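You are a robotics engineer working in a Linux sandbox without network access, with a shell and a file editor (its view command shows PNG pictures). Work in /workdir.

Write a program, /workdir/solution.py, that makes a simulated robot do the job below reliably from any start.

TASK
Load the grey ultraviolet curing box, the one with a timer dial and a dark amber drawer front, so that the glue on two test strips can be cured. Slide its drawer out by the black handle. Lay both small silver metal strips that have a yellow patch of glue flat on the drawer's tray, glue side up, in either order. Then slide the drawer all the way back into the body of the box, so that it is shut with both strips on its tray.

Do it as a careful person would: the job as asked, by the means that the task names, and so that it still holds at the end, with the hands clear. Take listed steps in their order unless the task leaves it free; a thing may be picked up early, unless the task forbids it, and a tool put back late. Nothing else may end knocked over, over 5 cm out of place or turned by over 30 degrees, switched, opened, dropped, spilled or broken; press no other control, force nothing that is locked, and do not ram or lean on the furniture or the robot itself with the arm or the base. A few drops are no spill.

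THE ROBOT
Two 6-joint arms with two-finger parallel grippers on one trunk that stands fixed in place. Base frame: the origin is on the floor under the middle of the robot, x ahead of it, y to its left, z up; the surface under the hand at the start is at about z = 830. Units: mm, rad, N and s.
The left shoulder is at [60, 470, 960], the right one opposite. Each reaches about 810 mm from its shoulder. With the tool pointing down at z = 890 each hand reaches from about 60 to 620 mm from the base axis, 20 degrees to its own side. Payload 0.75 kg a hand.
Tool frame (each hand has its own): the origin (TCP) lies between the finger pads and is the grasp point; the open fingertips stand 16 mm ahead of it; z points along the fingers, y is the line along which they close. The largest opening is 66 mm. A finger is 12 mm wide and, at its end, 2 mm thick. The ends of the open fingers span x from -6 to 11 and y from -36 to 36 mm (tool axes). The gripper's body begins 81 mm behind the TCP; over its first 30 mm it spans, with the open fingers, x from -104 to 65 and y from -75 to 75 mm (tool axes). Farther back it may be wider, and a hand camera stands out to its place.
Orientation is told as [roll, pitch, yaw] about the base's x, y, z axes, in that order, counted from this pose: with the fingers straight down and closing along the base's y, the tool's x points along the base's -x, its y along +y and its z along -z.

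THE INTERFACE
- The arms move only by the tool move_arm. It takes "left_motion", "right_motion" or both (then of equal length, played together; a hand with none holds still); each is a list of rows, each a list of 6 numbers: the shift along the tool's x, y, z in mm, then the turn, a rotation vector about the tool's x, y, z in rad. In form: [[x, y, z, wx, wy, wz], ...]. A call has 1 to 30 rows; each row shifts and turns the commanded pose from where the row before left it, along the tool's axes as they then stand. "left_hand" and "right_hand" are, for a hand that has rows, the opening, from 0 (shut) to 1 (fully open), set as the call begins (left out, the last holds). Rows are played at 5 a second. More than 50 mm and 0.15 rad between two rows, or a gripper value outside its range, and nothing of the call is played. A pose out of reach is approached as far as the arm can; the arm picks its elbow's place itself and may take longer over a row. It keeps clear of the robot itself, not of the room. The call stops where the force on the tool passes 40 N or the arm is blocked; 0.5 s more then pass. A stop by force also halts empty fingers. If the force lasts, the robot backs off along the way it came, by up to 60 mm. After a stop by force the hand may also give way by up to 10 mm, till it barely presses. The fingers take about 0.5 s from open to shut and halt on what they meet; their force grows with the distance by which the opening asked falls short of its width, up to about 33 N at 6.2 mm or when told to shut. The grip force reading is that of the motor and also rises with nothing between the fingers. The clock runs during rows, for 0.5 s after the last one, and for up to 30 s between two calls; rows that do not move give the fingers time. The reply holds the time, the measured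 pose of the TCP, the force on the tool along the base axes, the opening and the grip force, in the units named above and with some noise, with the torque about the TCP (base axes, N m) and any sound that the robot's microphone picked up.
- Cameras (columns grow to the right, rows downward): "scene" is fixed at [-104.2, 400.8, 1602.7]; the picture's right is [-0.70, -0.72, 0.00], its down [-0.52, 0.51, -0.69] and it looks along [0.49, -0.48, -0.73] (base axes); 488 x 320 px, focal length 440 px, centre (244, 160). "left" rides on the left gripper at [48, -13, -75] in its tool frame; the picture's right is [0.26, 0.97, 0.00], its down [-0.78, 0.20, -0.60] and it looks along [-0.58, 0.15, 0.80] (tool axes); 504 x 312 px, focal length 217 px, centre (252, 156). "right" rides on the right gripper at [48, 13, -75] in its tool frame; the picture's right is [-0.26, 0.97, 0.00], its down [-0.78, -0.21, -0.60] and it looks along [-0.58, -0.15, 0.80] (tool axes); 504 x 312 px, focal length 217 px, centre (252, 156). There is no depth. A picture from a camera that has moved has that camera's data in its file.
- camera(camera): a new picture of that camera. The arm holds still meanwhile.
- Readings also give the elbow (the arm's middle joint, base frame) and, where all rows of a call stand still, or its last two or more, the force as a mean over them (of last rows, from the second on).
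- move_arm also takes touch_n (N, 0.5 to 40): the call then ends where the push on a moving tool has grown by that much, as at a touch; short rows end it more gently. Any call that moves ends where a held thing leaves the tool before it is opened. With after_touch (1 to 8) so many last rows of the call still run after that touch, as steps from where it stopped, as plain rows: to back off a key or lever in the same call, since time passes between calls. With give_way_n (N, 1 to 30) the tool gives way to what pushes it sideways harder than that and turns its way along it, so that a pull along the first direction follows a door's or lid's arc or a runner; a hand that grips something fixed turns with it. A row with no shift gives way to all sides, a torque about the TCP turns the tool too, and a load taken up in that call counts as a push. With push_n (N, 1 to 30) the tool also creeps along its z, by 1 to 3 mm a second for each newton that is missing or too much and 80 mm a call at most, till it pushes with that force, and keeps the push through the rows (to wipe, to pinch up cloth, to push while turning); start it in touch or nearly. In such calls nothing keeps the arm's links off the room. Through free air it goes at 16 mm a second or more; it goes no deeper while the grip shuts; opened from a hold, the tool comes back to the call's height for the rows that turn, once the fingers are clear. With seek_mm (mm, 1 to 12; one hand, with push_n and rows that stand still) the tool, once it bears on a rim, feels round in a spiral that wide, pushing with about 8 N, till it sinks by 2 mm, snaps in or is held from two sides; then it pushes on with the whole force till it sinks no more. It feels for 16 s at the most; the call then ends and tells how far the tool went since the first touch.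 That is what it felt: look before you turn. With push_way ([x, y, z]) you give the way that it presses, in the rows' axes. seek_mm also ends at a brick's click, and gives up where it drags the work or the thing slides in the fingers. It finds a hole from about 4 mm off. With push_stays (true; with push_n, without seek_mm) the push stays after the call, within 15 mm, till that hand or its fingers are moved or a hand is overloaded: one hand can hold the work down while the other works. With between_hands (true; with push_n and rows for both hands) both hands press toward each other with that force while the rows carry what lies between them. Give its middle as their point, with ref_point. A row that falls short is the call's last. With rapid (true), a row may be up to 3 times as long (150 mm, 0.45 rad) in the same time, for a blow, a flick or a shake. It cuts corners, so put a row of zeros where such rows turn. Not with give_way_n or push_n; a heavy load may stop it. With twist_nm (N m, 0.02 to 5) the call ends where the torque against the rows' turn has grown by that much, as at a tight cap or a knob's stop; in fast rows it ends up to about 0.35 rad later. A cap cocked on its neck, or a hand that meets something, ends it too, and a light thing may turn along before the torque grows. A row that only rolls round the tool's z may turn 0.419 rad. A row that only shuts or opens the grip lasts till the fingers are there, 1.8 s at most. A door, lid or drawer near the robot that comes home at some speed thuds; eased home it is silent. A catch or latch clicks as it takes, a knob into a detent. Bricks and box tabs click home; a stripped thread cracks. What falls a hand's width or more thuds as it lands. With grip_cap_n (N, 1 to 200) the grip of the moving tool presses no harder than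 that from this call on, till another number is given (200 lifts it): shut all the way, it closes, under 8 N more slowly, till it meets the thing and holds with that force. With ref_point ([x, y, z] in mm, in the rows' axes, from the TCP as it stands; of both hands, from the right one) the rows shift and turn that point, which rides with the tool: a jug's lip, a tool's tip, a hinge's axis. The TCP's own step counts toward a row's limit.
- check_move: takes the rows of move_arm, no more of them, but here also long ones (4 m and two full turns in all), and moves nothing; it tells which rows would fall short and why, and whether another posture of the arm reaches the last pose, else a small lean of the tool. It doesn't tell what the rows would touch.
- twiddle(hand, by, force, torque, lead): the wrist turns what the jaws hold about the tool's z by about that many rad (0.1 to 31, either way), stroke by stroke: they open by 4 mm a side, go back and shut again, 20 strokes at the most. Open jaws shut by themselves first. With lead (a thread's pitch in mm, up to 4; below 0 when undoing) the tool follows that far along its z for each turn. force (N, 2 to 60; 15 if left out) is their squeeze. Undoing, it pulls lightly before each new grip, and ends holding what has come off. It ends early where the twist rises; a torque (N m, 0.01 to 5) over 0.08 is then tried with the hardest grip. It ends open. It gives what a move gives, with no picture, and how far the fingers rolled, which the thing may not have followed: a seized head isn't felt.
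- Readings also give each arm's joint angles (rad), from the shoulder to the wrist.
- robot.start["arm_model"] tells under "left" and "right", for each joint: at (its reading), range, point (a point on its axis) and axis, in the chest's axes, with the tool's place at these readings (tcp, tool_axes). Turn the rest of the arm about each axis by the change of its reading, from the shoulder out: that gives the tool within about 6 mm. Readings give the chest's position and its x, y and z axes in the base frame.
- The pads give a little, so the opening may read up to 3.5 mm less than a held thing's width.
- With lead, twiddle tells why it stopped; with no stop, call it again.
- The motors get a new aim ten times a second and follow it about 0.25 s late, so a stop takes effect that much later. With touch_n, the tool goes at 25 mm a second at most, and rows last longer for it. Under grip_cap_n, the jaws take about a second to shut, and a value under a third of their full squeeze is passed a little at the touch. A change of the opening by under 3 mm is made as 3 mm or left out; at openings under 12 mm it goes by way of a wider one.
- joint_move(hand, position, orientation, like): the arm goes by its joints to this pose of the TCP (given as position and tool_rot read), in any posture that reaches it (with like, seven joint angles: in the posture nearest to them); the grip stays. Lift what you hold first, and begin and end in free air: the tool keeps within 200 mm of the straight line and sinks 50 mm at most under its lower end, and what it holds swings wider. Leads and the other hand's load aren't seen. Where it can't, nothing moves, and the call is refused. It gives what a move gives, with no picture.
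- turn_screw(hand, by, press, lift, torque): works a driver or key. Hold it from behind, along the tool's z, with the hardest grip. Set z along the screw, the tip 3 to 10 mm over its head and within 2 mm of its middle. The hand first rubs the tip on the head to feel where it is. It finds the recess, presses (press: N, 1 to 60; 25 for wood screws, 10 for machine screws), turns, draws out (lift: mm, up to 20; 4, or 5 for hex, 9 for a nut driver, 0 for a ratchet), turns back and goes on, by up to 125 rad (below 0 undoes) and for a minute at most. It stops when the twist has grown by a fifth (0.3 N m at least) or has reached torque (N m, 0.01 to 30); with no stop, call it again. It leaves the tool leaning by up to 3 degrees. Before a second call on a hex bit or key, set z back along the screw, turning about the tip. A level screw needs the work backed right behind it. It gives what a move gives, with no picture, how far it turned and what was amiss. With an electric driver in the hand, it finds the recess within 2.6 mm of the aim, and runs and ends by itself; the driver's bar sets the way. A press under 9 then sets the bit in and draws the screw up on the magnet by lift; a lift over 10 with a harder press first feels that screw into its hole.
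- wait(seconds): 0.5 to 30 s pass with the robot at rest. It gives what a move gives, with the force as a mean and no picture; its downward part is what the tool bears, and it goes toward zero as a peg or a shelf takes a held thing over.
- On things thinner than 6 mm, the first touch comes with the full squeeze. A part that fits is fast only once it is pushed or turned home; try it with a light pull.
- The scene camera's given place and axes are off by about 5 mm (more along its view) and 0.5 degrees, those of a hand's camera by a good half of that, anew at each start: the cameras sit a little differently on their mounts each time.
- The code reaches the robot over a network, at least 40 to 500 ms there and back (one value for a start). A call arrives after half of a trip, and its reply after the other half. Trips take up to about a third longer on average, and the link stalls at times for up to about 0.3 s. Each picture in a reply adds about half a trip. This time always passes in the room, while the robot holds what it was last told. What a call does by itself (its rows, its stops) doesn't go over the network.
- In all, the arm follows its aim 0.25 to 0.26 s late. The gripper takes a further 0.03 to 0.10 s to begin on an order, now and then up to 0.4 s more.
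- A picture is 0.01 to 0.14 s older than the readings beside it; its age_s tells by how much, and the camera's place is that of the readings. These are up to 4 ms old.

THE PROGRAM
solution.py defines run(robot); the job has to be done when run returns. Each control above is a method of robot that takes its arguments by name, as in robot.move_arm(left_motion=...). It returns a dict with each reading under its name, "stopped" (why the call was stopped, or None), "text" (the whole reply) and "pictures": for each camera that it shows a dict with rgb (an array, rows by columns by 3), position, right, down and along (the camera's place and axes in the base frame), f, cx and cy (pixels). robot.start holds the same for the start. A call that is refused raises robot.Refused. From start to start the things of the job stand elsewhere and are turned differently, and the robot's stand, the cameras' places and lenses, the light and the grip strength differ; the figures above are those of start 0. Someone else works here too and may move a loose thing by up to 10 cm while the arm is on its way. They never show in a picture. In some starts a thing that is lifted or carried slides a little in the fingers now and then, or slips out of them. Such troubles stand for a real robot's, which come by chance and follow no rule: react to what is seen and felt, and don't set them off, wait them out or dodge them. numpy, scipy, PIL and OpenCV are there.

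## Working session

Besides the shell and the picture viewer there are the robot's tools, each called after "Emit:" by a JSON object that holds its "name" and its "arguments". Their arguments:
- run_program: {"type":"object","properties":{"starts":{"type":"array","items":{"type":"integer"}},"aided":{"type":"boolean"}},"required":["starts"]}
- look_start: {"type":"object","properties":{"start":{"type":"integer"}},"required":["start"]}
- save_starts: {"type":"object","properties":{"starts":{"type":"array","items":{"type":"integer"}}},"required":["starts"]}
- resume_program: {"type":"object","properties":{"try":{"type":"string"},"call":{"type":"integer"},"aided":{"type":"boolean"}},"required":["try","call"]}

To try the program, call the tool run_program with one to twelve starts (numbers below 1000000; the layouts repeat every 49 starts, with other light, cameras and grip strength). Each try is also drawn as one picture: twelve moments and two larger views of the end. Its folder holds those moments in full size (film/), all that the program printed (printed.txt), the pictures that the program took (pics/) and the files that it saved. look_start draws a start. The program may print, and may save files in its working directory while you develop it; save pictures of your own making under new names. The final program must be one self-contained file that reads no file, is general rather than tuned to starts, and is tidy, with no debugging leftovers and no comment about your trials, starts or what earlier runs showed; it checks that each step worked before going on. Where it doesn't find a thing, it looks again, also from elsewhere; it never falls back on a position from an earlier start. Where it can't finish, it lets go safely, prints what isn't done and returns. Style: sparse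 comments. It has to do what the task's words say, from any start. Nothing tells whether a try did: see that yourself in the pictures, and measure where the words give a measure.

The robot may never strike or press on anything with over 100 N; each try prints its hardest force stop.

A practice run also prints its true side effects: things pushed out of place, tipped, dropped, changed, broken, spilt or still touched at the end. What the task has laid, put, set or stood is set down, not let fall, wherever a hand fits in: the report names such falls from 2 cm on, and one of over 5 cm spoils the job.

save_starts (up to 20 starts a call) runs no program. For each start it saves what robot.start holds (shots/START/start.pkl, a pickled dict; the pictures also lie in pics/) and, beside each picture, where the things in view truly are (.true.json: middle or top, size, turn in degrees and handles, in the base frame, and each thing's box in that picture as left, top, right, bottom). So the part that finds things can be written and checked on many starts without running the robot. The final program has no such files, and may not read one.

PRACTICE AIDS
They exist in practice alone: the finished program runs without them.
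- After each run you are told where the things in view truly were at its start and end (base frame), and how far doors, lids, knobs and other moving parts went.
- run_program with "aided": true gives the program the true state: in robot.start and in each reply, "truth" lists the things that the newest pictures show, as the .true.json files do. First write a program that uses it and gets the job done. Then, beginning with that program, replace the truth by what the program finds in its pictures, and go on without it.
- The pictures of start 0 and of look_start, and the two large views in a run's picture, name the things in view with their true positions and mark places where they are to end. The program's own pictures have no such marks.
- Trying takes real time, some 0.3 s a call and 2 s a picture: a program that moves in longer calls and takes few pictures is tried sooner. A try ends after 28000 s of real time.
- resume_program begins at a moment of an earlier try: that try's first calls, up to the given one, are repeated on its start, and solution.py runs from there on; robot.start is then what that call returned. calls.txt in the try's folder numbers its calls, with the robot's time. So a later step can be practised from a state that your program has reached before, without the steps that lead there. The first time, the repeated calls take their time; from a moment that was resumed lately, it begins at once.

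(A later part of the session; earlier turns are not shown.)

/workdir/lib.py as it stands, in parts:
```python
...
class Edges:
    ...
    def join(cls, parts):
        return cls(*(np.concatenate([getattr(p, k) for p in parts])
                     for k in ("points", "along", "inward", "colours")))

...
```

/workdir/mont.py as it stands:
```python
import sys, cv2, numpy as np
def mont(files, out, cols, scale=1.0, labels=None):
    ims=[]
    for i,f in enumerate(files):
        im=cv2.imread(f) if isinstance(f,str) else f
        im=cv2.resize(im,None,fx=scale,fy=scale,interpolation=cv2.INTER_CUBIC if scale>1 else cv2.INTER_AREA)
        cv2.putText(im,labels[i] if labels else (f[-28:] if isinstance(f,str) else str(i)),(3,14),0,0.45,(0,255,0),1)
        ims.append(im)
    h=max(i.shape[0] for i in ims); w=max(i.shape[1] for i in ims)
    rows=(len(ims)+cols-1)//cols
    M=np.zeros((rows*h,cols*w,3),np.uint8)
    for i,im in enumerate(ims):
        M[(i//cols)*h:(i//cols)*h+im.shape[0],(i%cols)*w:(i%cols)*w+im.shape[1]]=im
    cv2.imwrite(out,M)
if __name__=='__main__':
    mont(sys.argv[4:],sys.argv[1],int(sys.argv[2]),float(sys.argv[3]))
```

View /workdir/tmp/seq_1007.png

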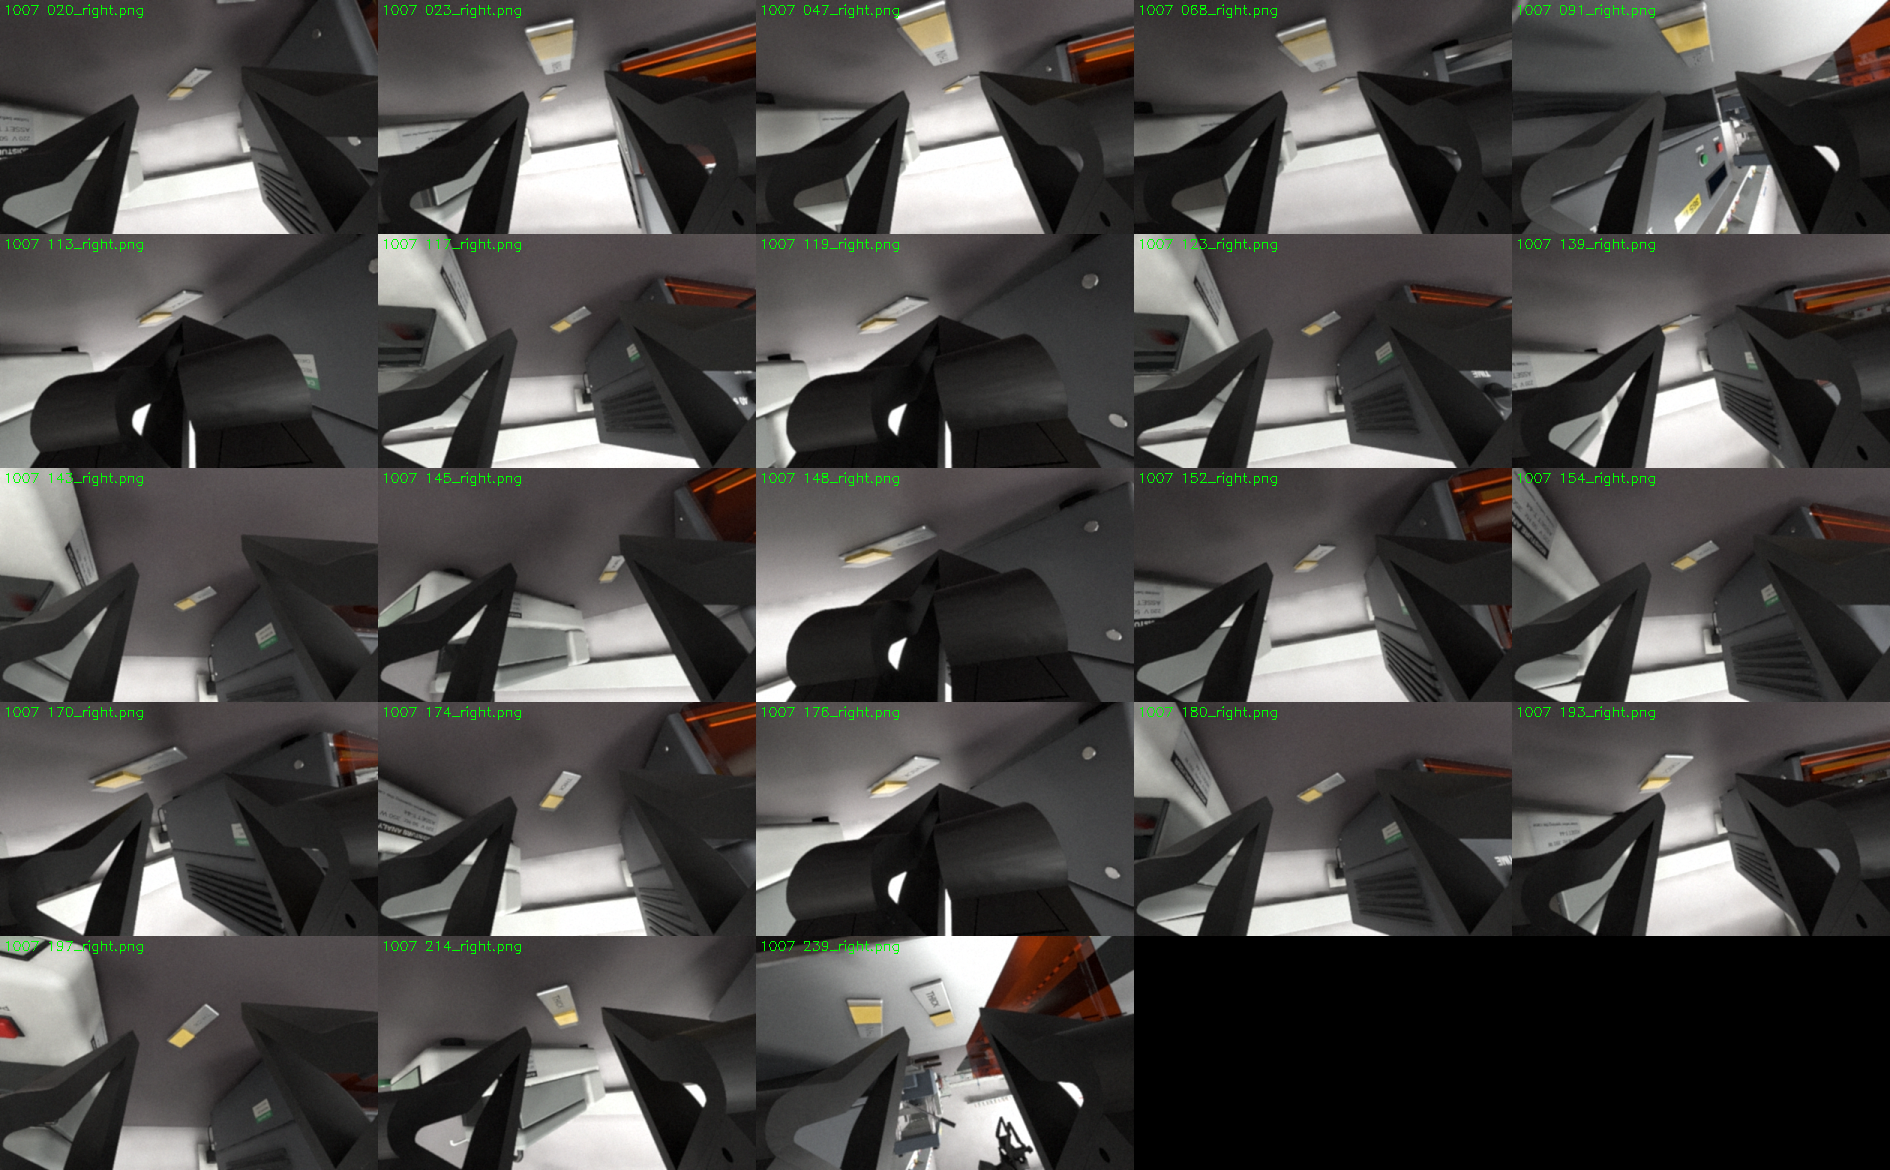

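View /workdir/tmp/seq_2311.png

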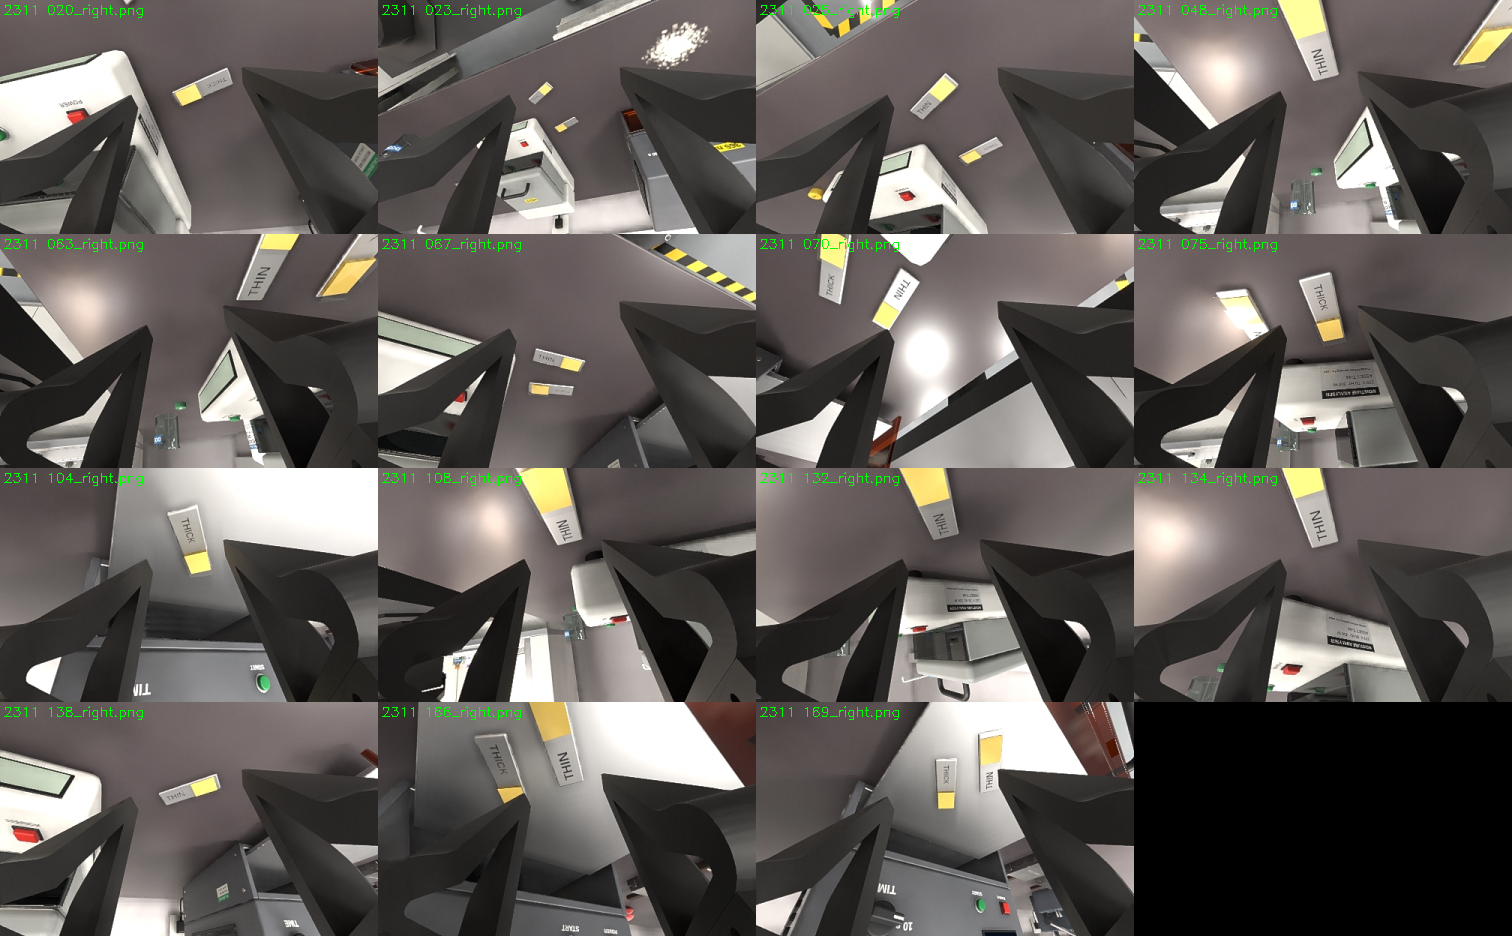

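View /workdir/tmp/seq_31290.png

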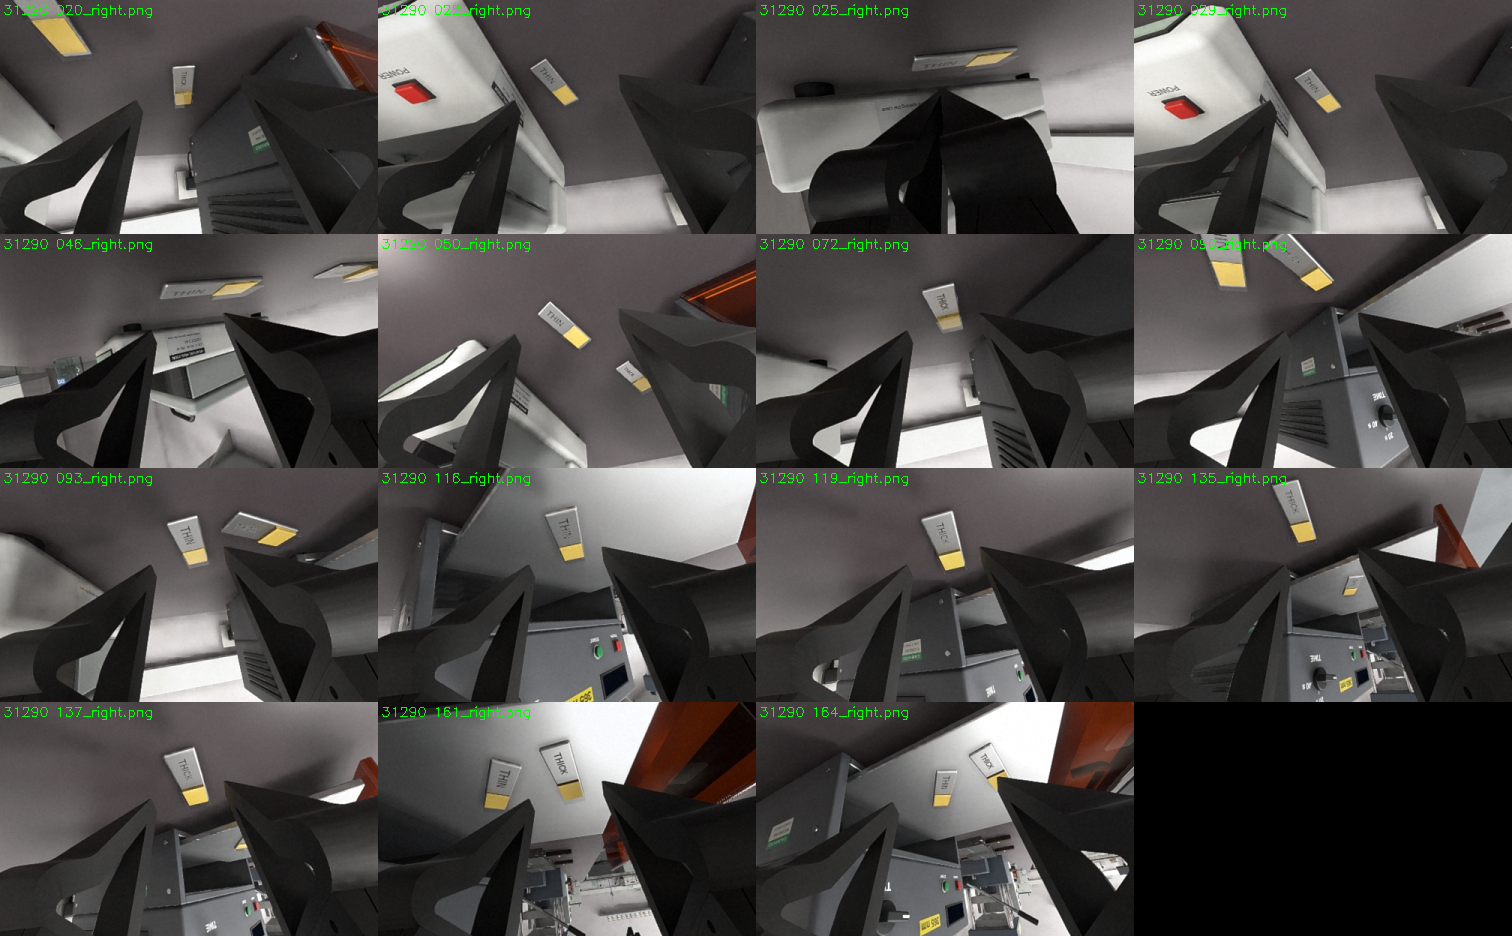

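View /workdir/tmp/seq_20467.png

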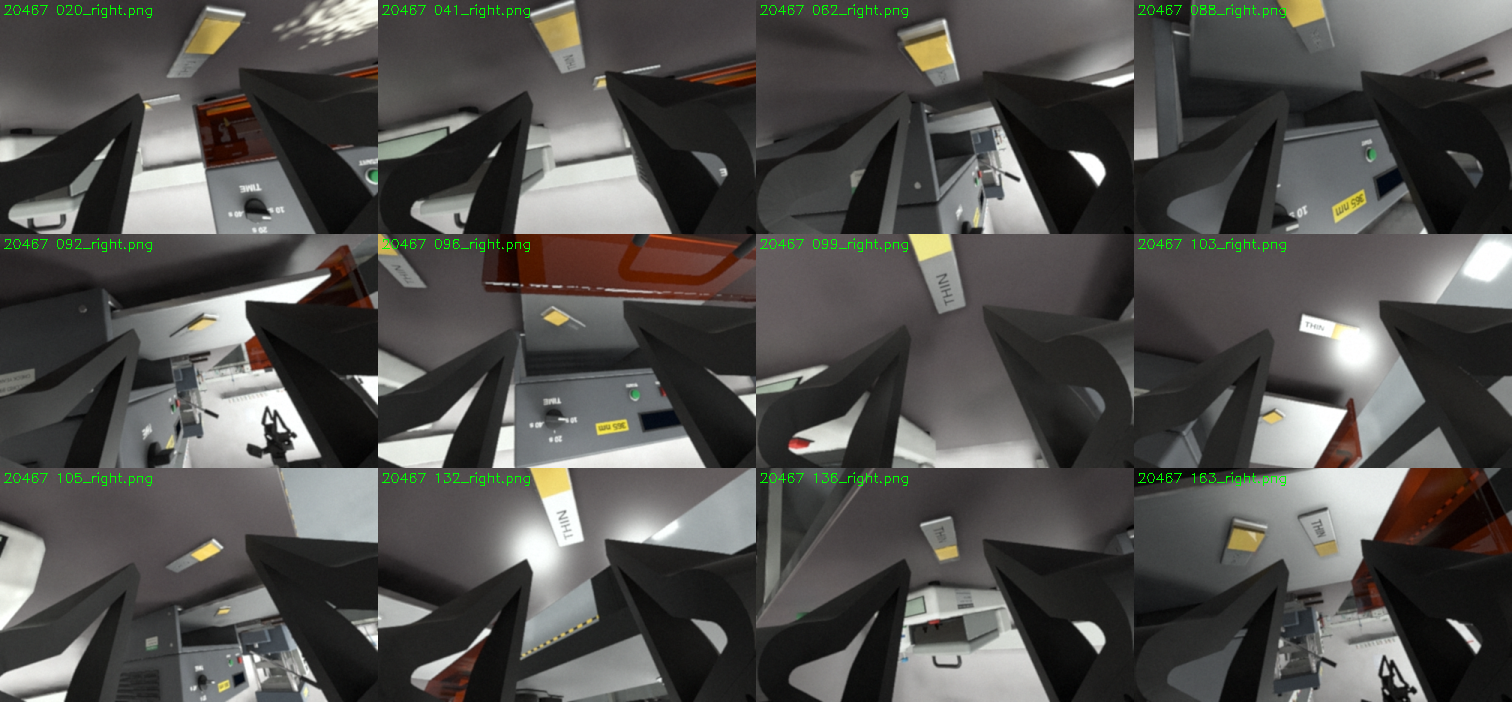

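View /workdir/tmp/seq_7156.png

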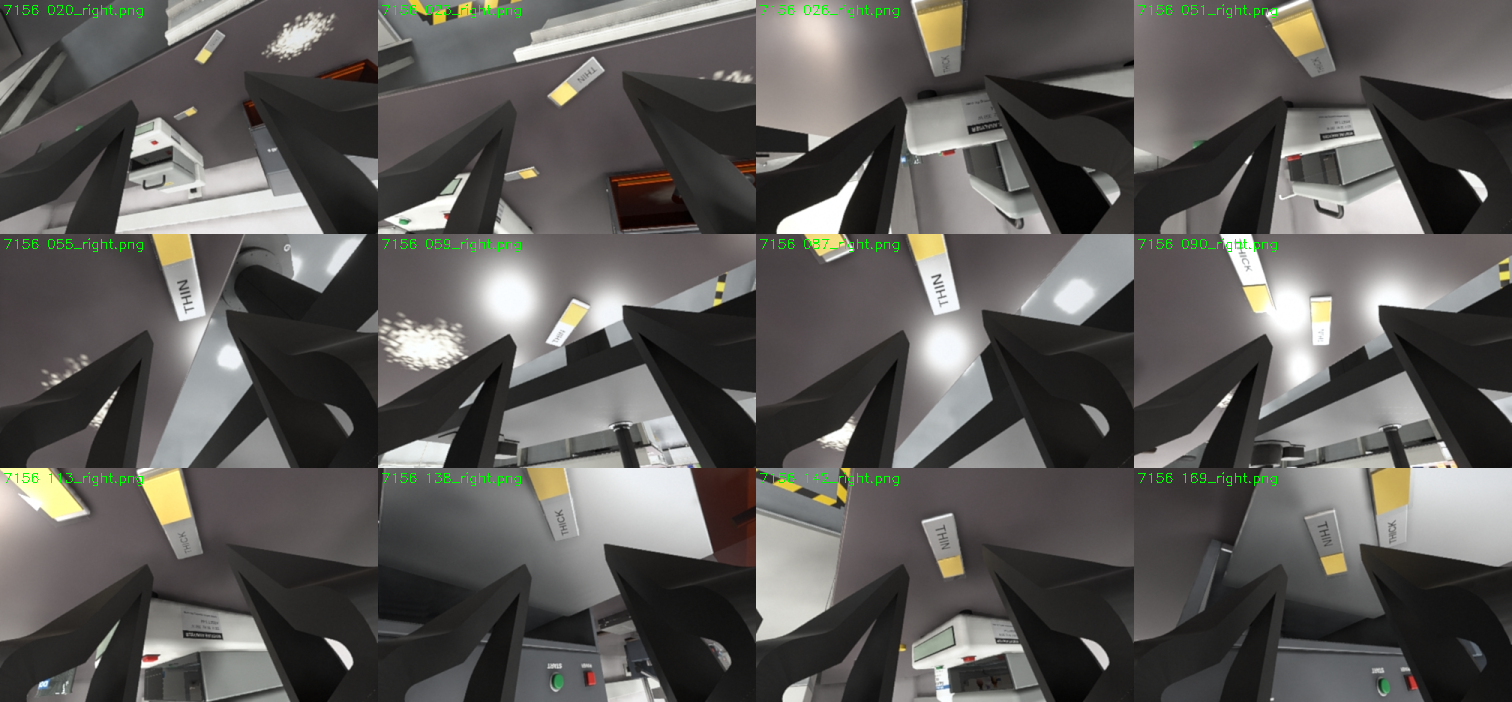

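View /workdir/tmp/seq_4720.png

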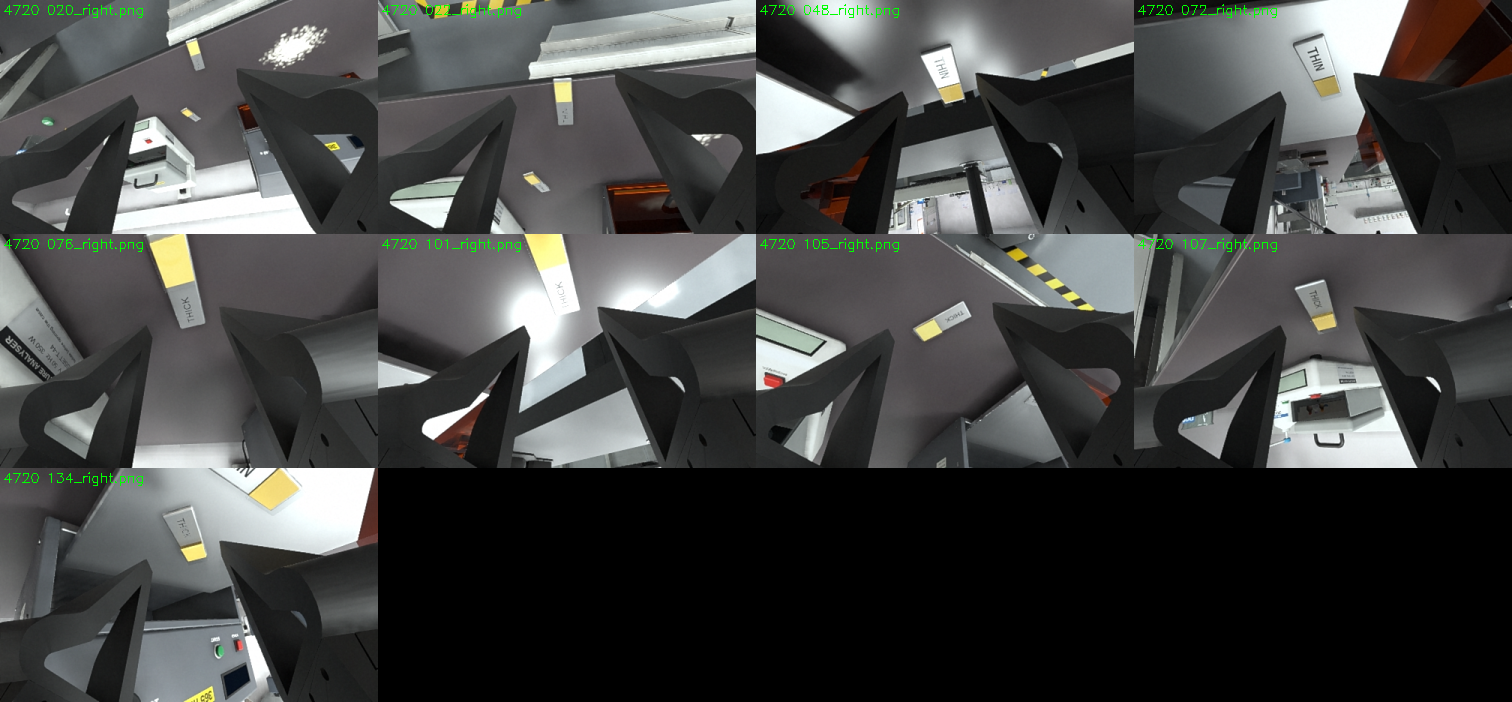

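```bash
cd /workdir && python3 - <<'E'
import sys,glob,os
sys.path.insert(0,'/workdir')
from mont import mont
for name,ss in (('a',['3548','5893','12034']),('b',['15781','8402','9675'])):
    ps=[];ls=[]
    for s in ss:
        d=glob.glob(f'runs/0[23][90]_start{s}')[0]
        q=[p for p in sorted(glob.glob(d+'/pics/*right.png')) if int(os.path.basename(p)[:3])>=25]
        ps+=q; ls+=[s+' '+os.path.basename(p) for p in q]
    mont(ps,f'tmp/rest_{name}.png',5,0.75,ls)
# number of moves between consecutive pictures
for d in sorted(glob.glob('runs/029_start*'))+sorted(glob.glob('runs/030_start*')):
    n=0;out=[];t0=0
    for l in open(d+'/calls.txt'):
        w=l.split()
        if w[3]=='camera':
            if n>6: out.append(f'{n}@{w[0]}({float(w[1])-t0:.0f}s)')
            n=0;t0=float(w[1])
        else: n+=1
    print(d[5:],' '.join(out))
E
```

```text
029_start1007 19@38(28s) 8@51(24s) 18@73(32s) 8@87(26s) 13@112(22s) 13@140(20s) 11@161(19s) 8@177(24s) 22@203(39s) 8@217(26s)
029_start2311 10@34(28s) 11@49(18s) 23@81(45s) 20@105(33s) 24@135(48s) 8@150(26s)
029_start3548 18@41(33s) 11@57(32s) 19@80(37s) 18@102(36s) 8@115(28s)
029_start4720 11@33(28s) 18@56(30s) 20@80(35s) 22@108(38s) 8@121(25s)
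029_start5893 8@34(24s) 18@67(29s) 19@90(34s) 8@103(25s)
029_start7156 19@40(34s) 21@68(39s) 10@86(29s) 21@111(43s) 23@138(44s) 8@151(27s)
030_start12034 8@30(25s) 22@56(37s) 20@82(34s) 8@97(25s)
030_start15781 13@36(22s) 11@54(19s) 8@67(25s) 17@88(30s) 16@108(32s) 8@123(25s)
030_start20467 16@33(26s) 8@46(26s) 20@70(31s) 22@107(40s) 23@134(39s) 8@147(25s)
030_start31290 12@36(23s) 10@53(26s) 14@71(23s) 19@93(31s) 13@109(21s) 20@132(31s) 8@147(24s)
030_start8402 20@41(34s) 10@56(28s) 19@79(37s) 19@101(32s) 10@121(28s)
030_start9675 16@39(25s) 8@52(24s) 21@80(36s) 16@104(26s) 8@119(24s)
```

View /workdir/tmp/rest_a.png

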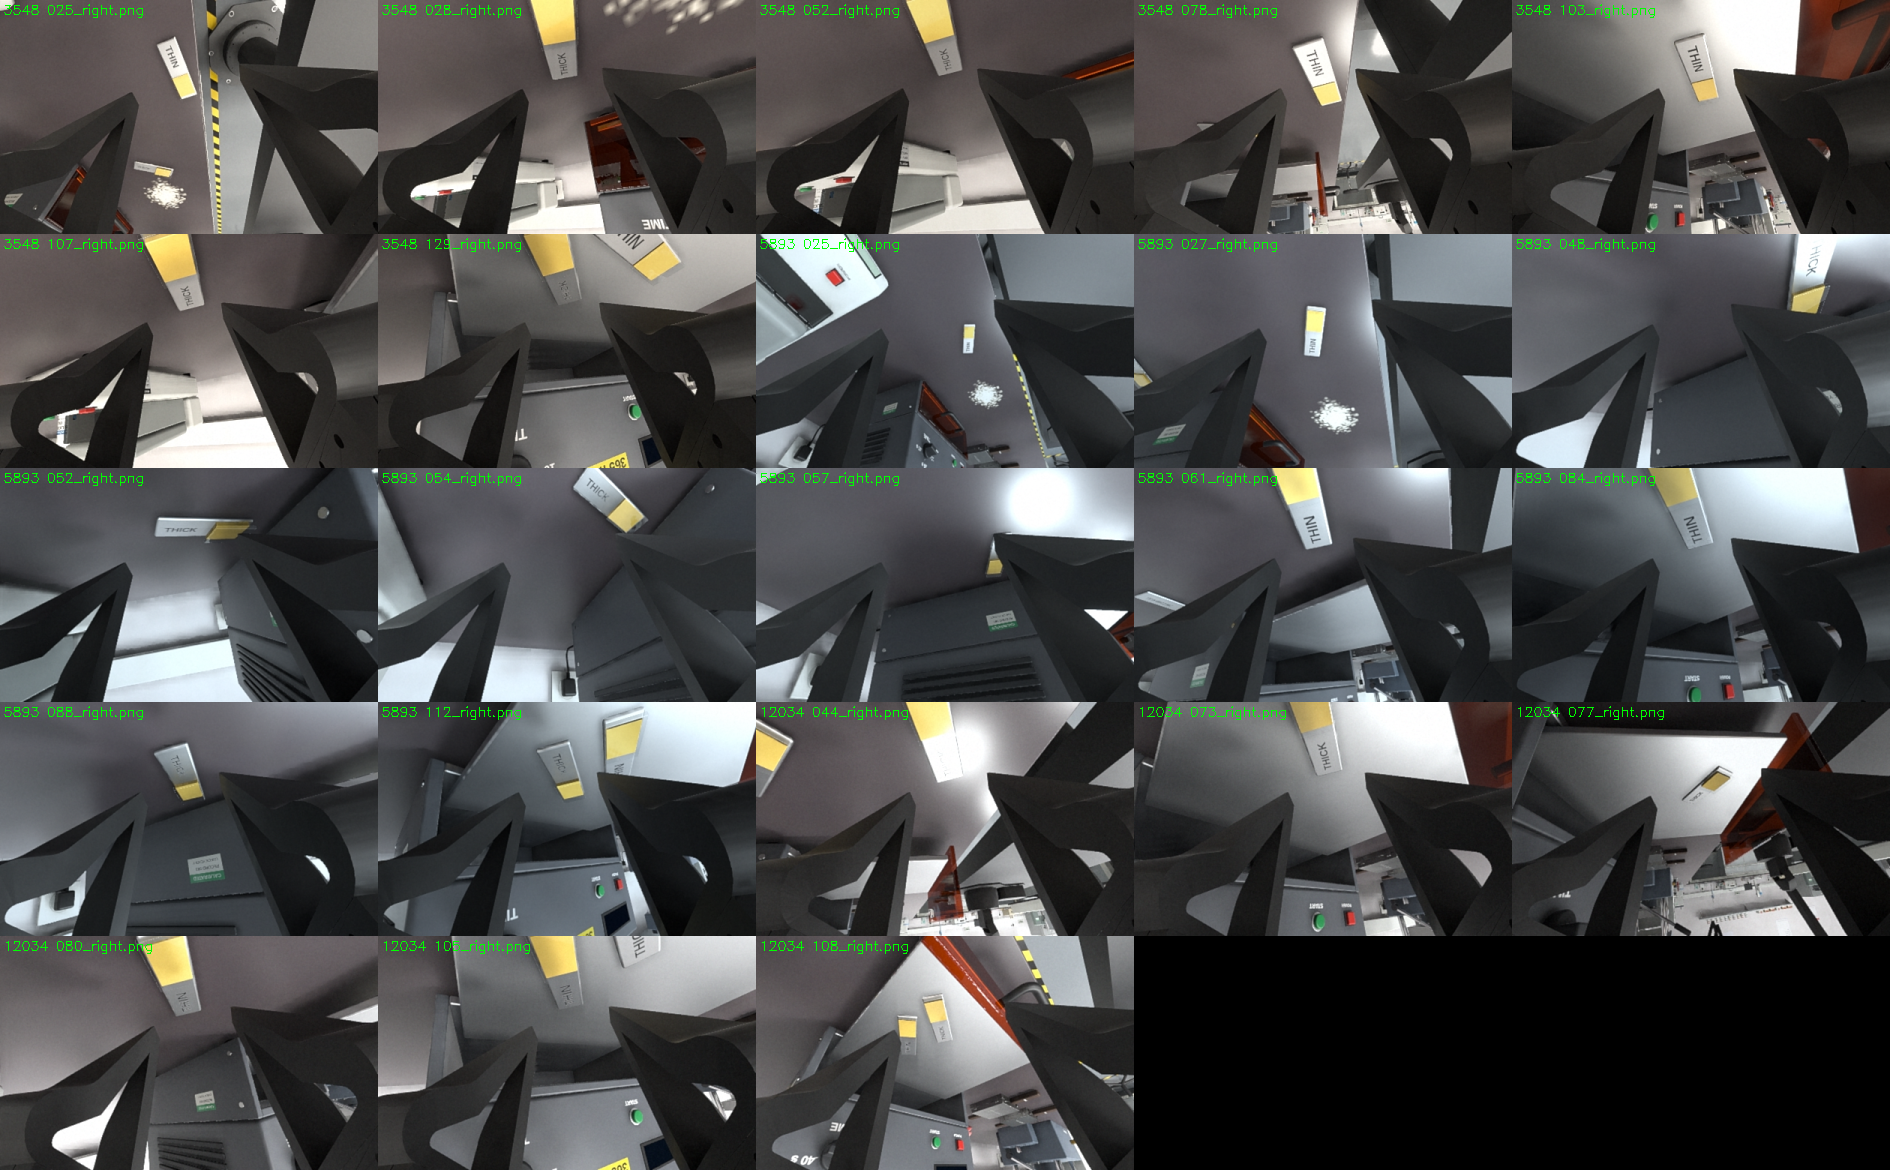

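View /workdir/tmp/rest_b.png

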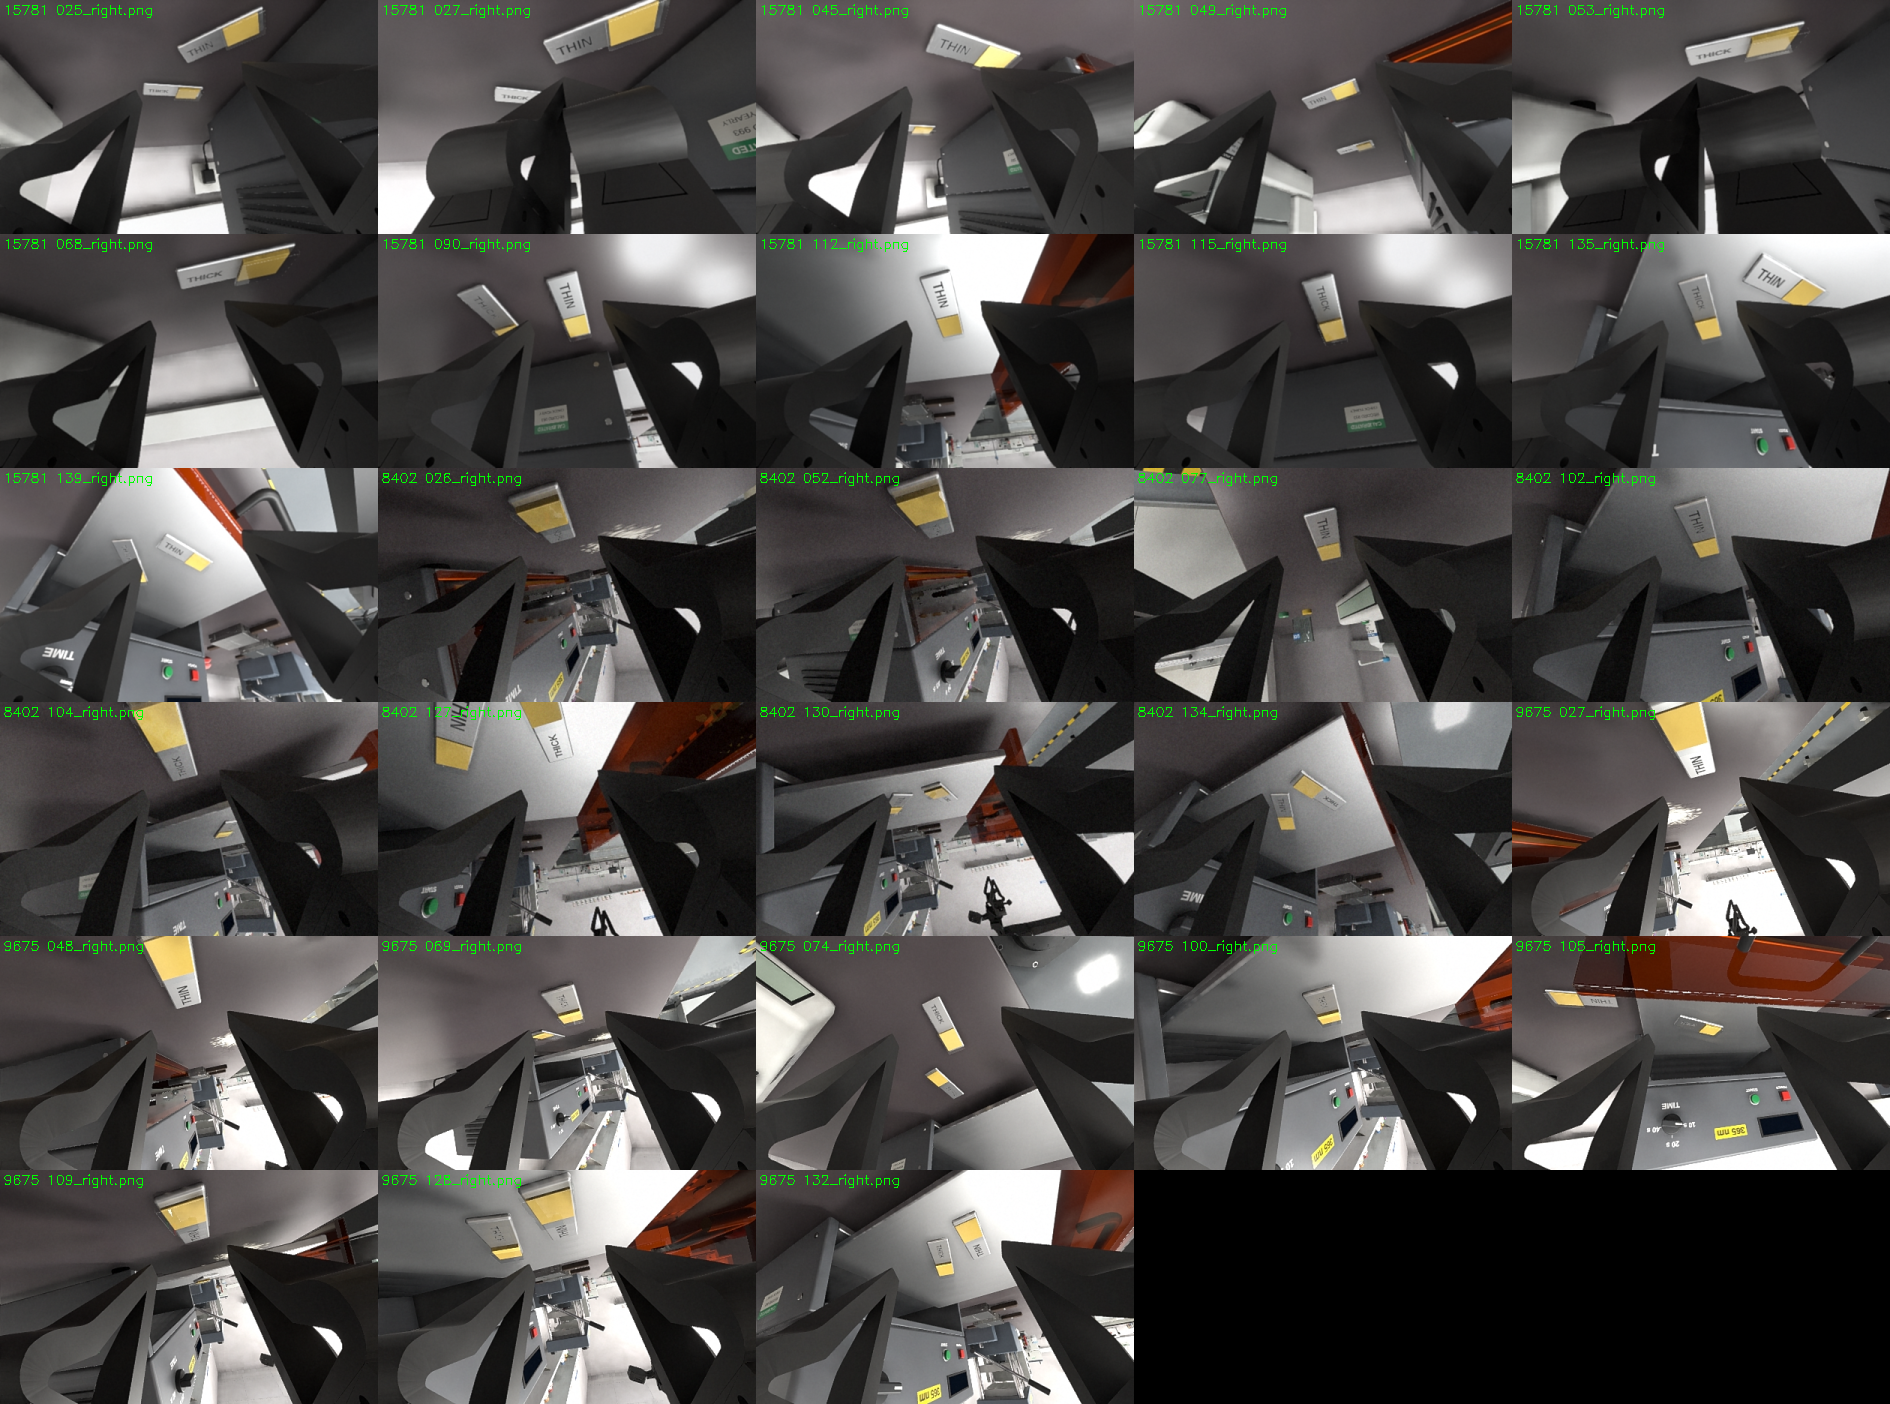

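```bash
cd /workdir && md5sum solution.py runs/029_start*/solution.py runs/030_start*/solution.py | awk '{print $1}' | sort | uniq -c; grep -nE "open\(|truth|pickle|imwrite|np\.load" solution.py
```

```text
     13 20184725bbaf169bd6d9ece190c79558
1494:        def into_the_open(strip, blocks, half, skews):
1501:                yield into_the_open(strip, blocks, BARE_HALF, SLIGHT_SKEWS)
1504:                yield into_the_open(strip, blocks, COVERED_HALF, SLIGHT_SKEWS[2:-2])
1506:            yield into_the_open(strip, blocks, BARE_HALF, STRONG_SKEWS)
1507:            yield into_the_open(strip, blocks, COVERED_HALF, np.r_[SLIGHT_SKEWS, STRONG_SKEWS])
```

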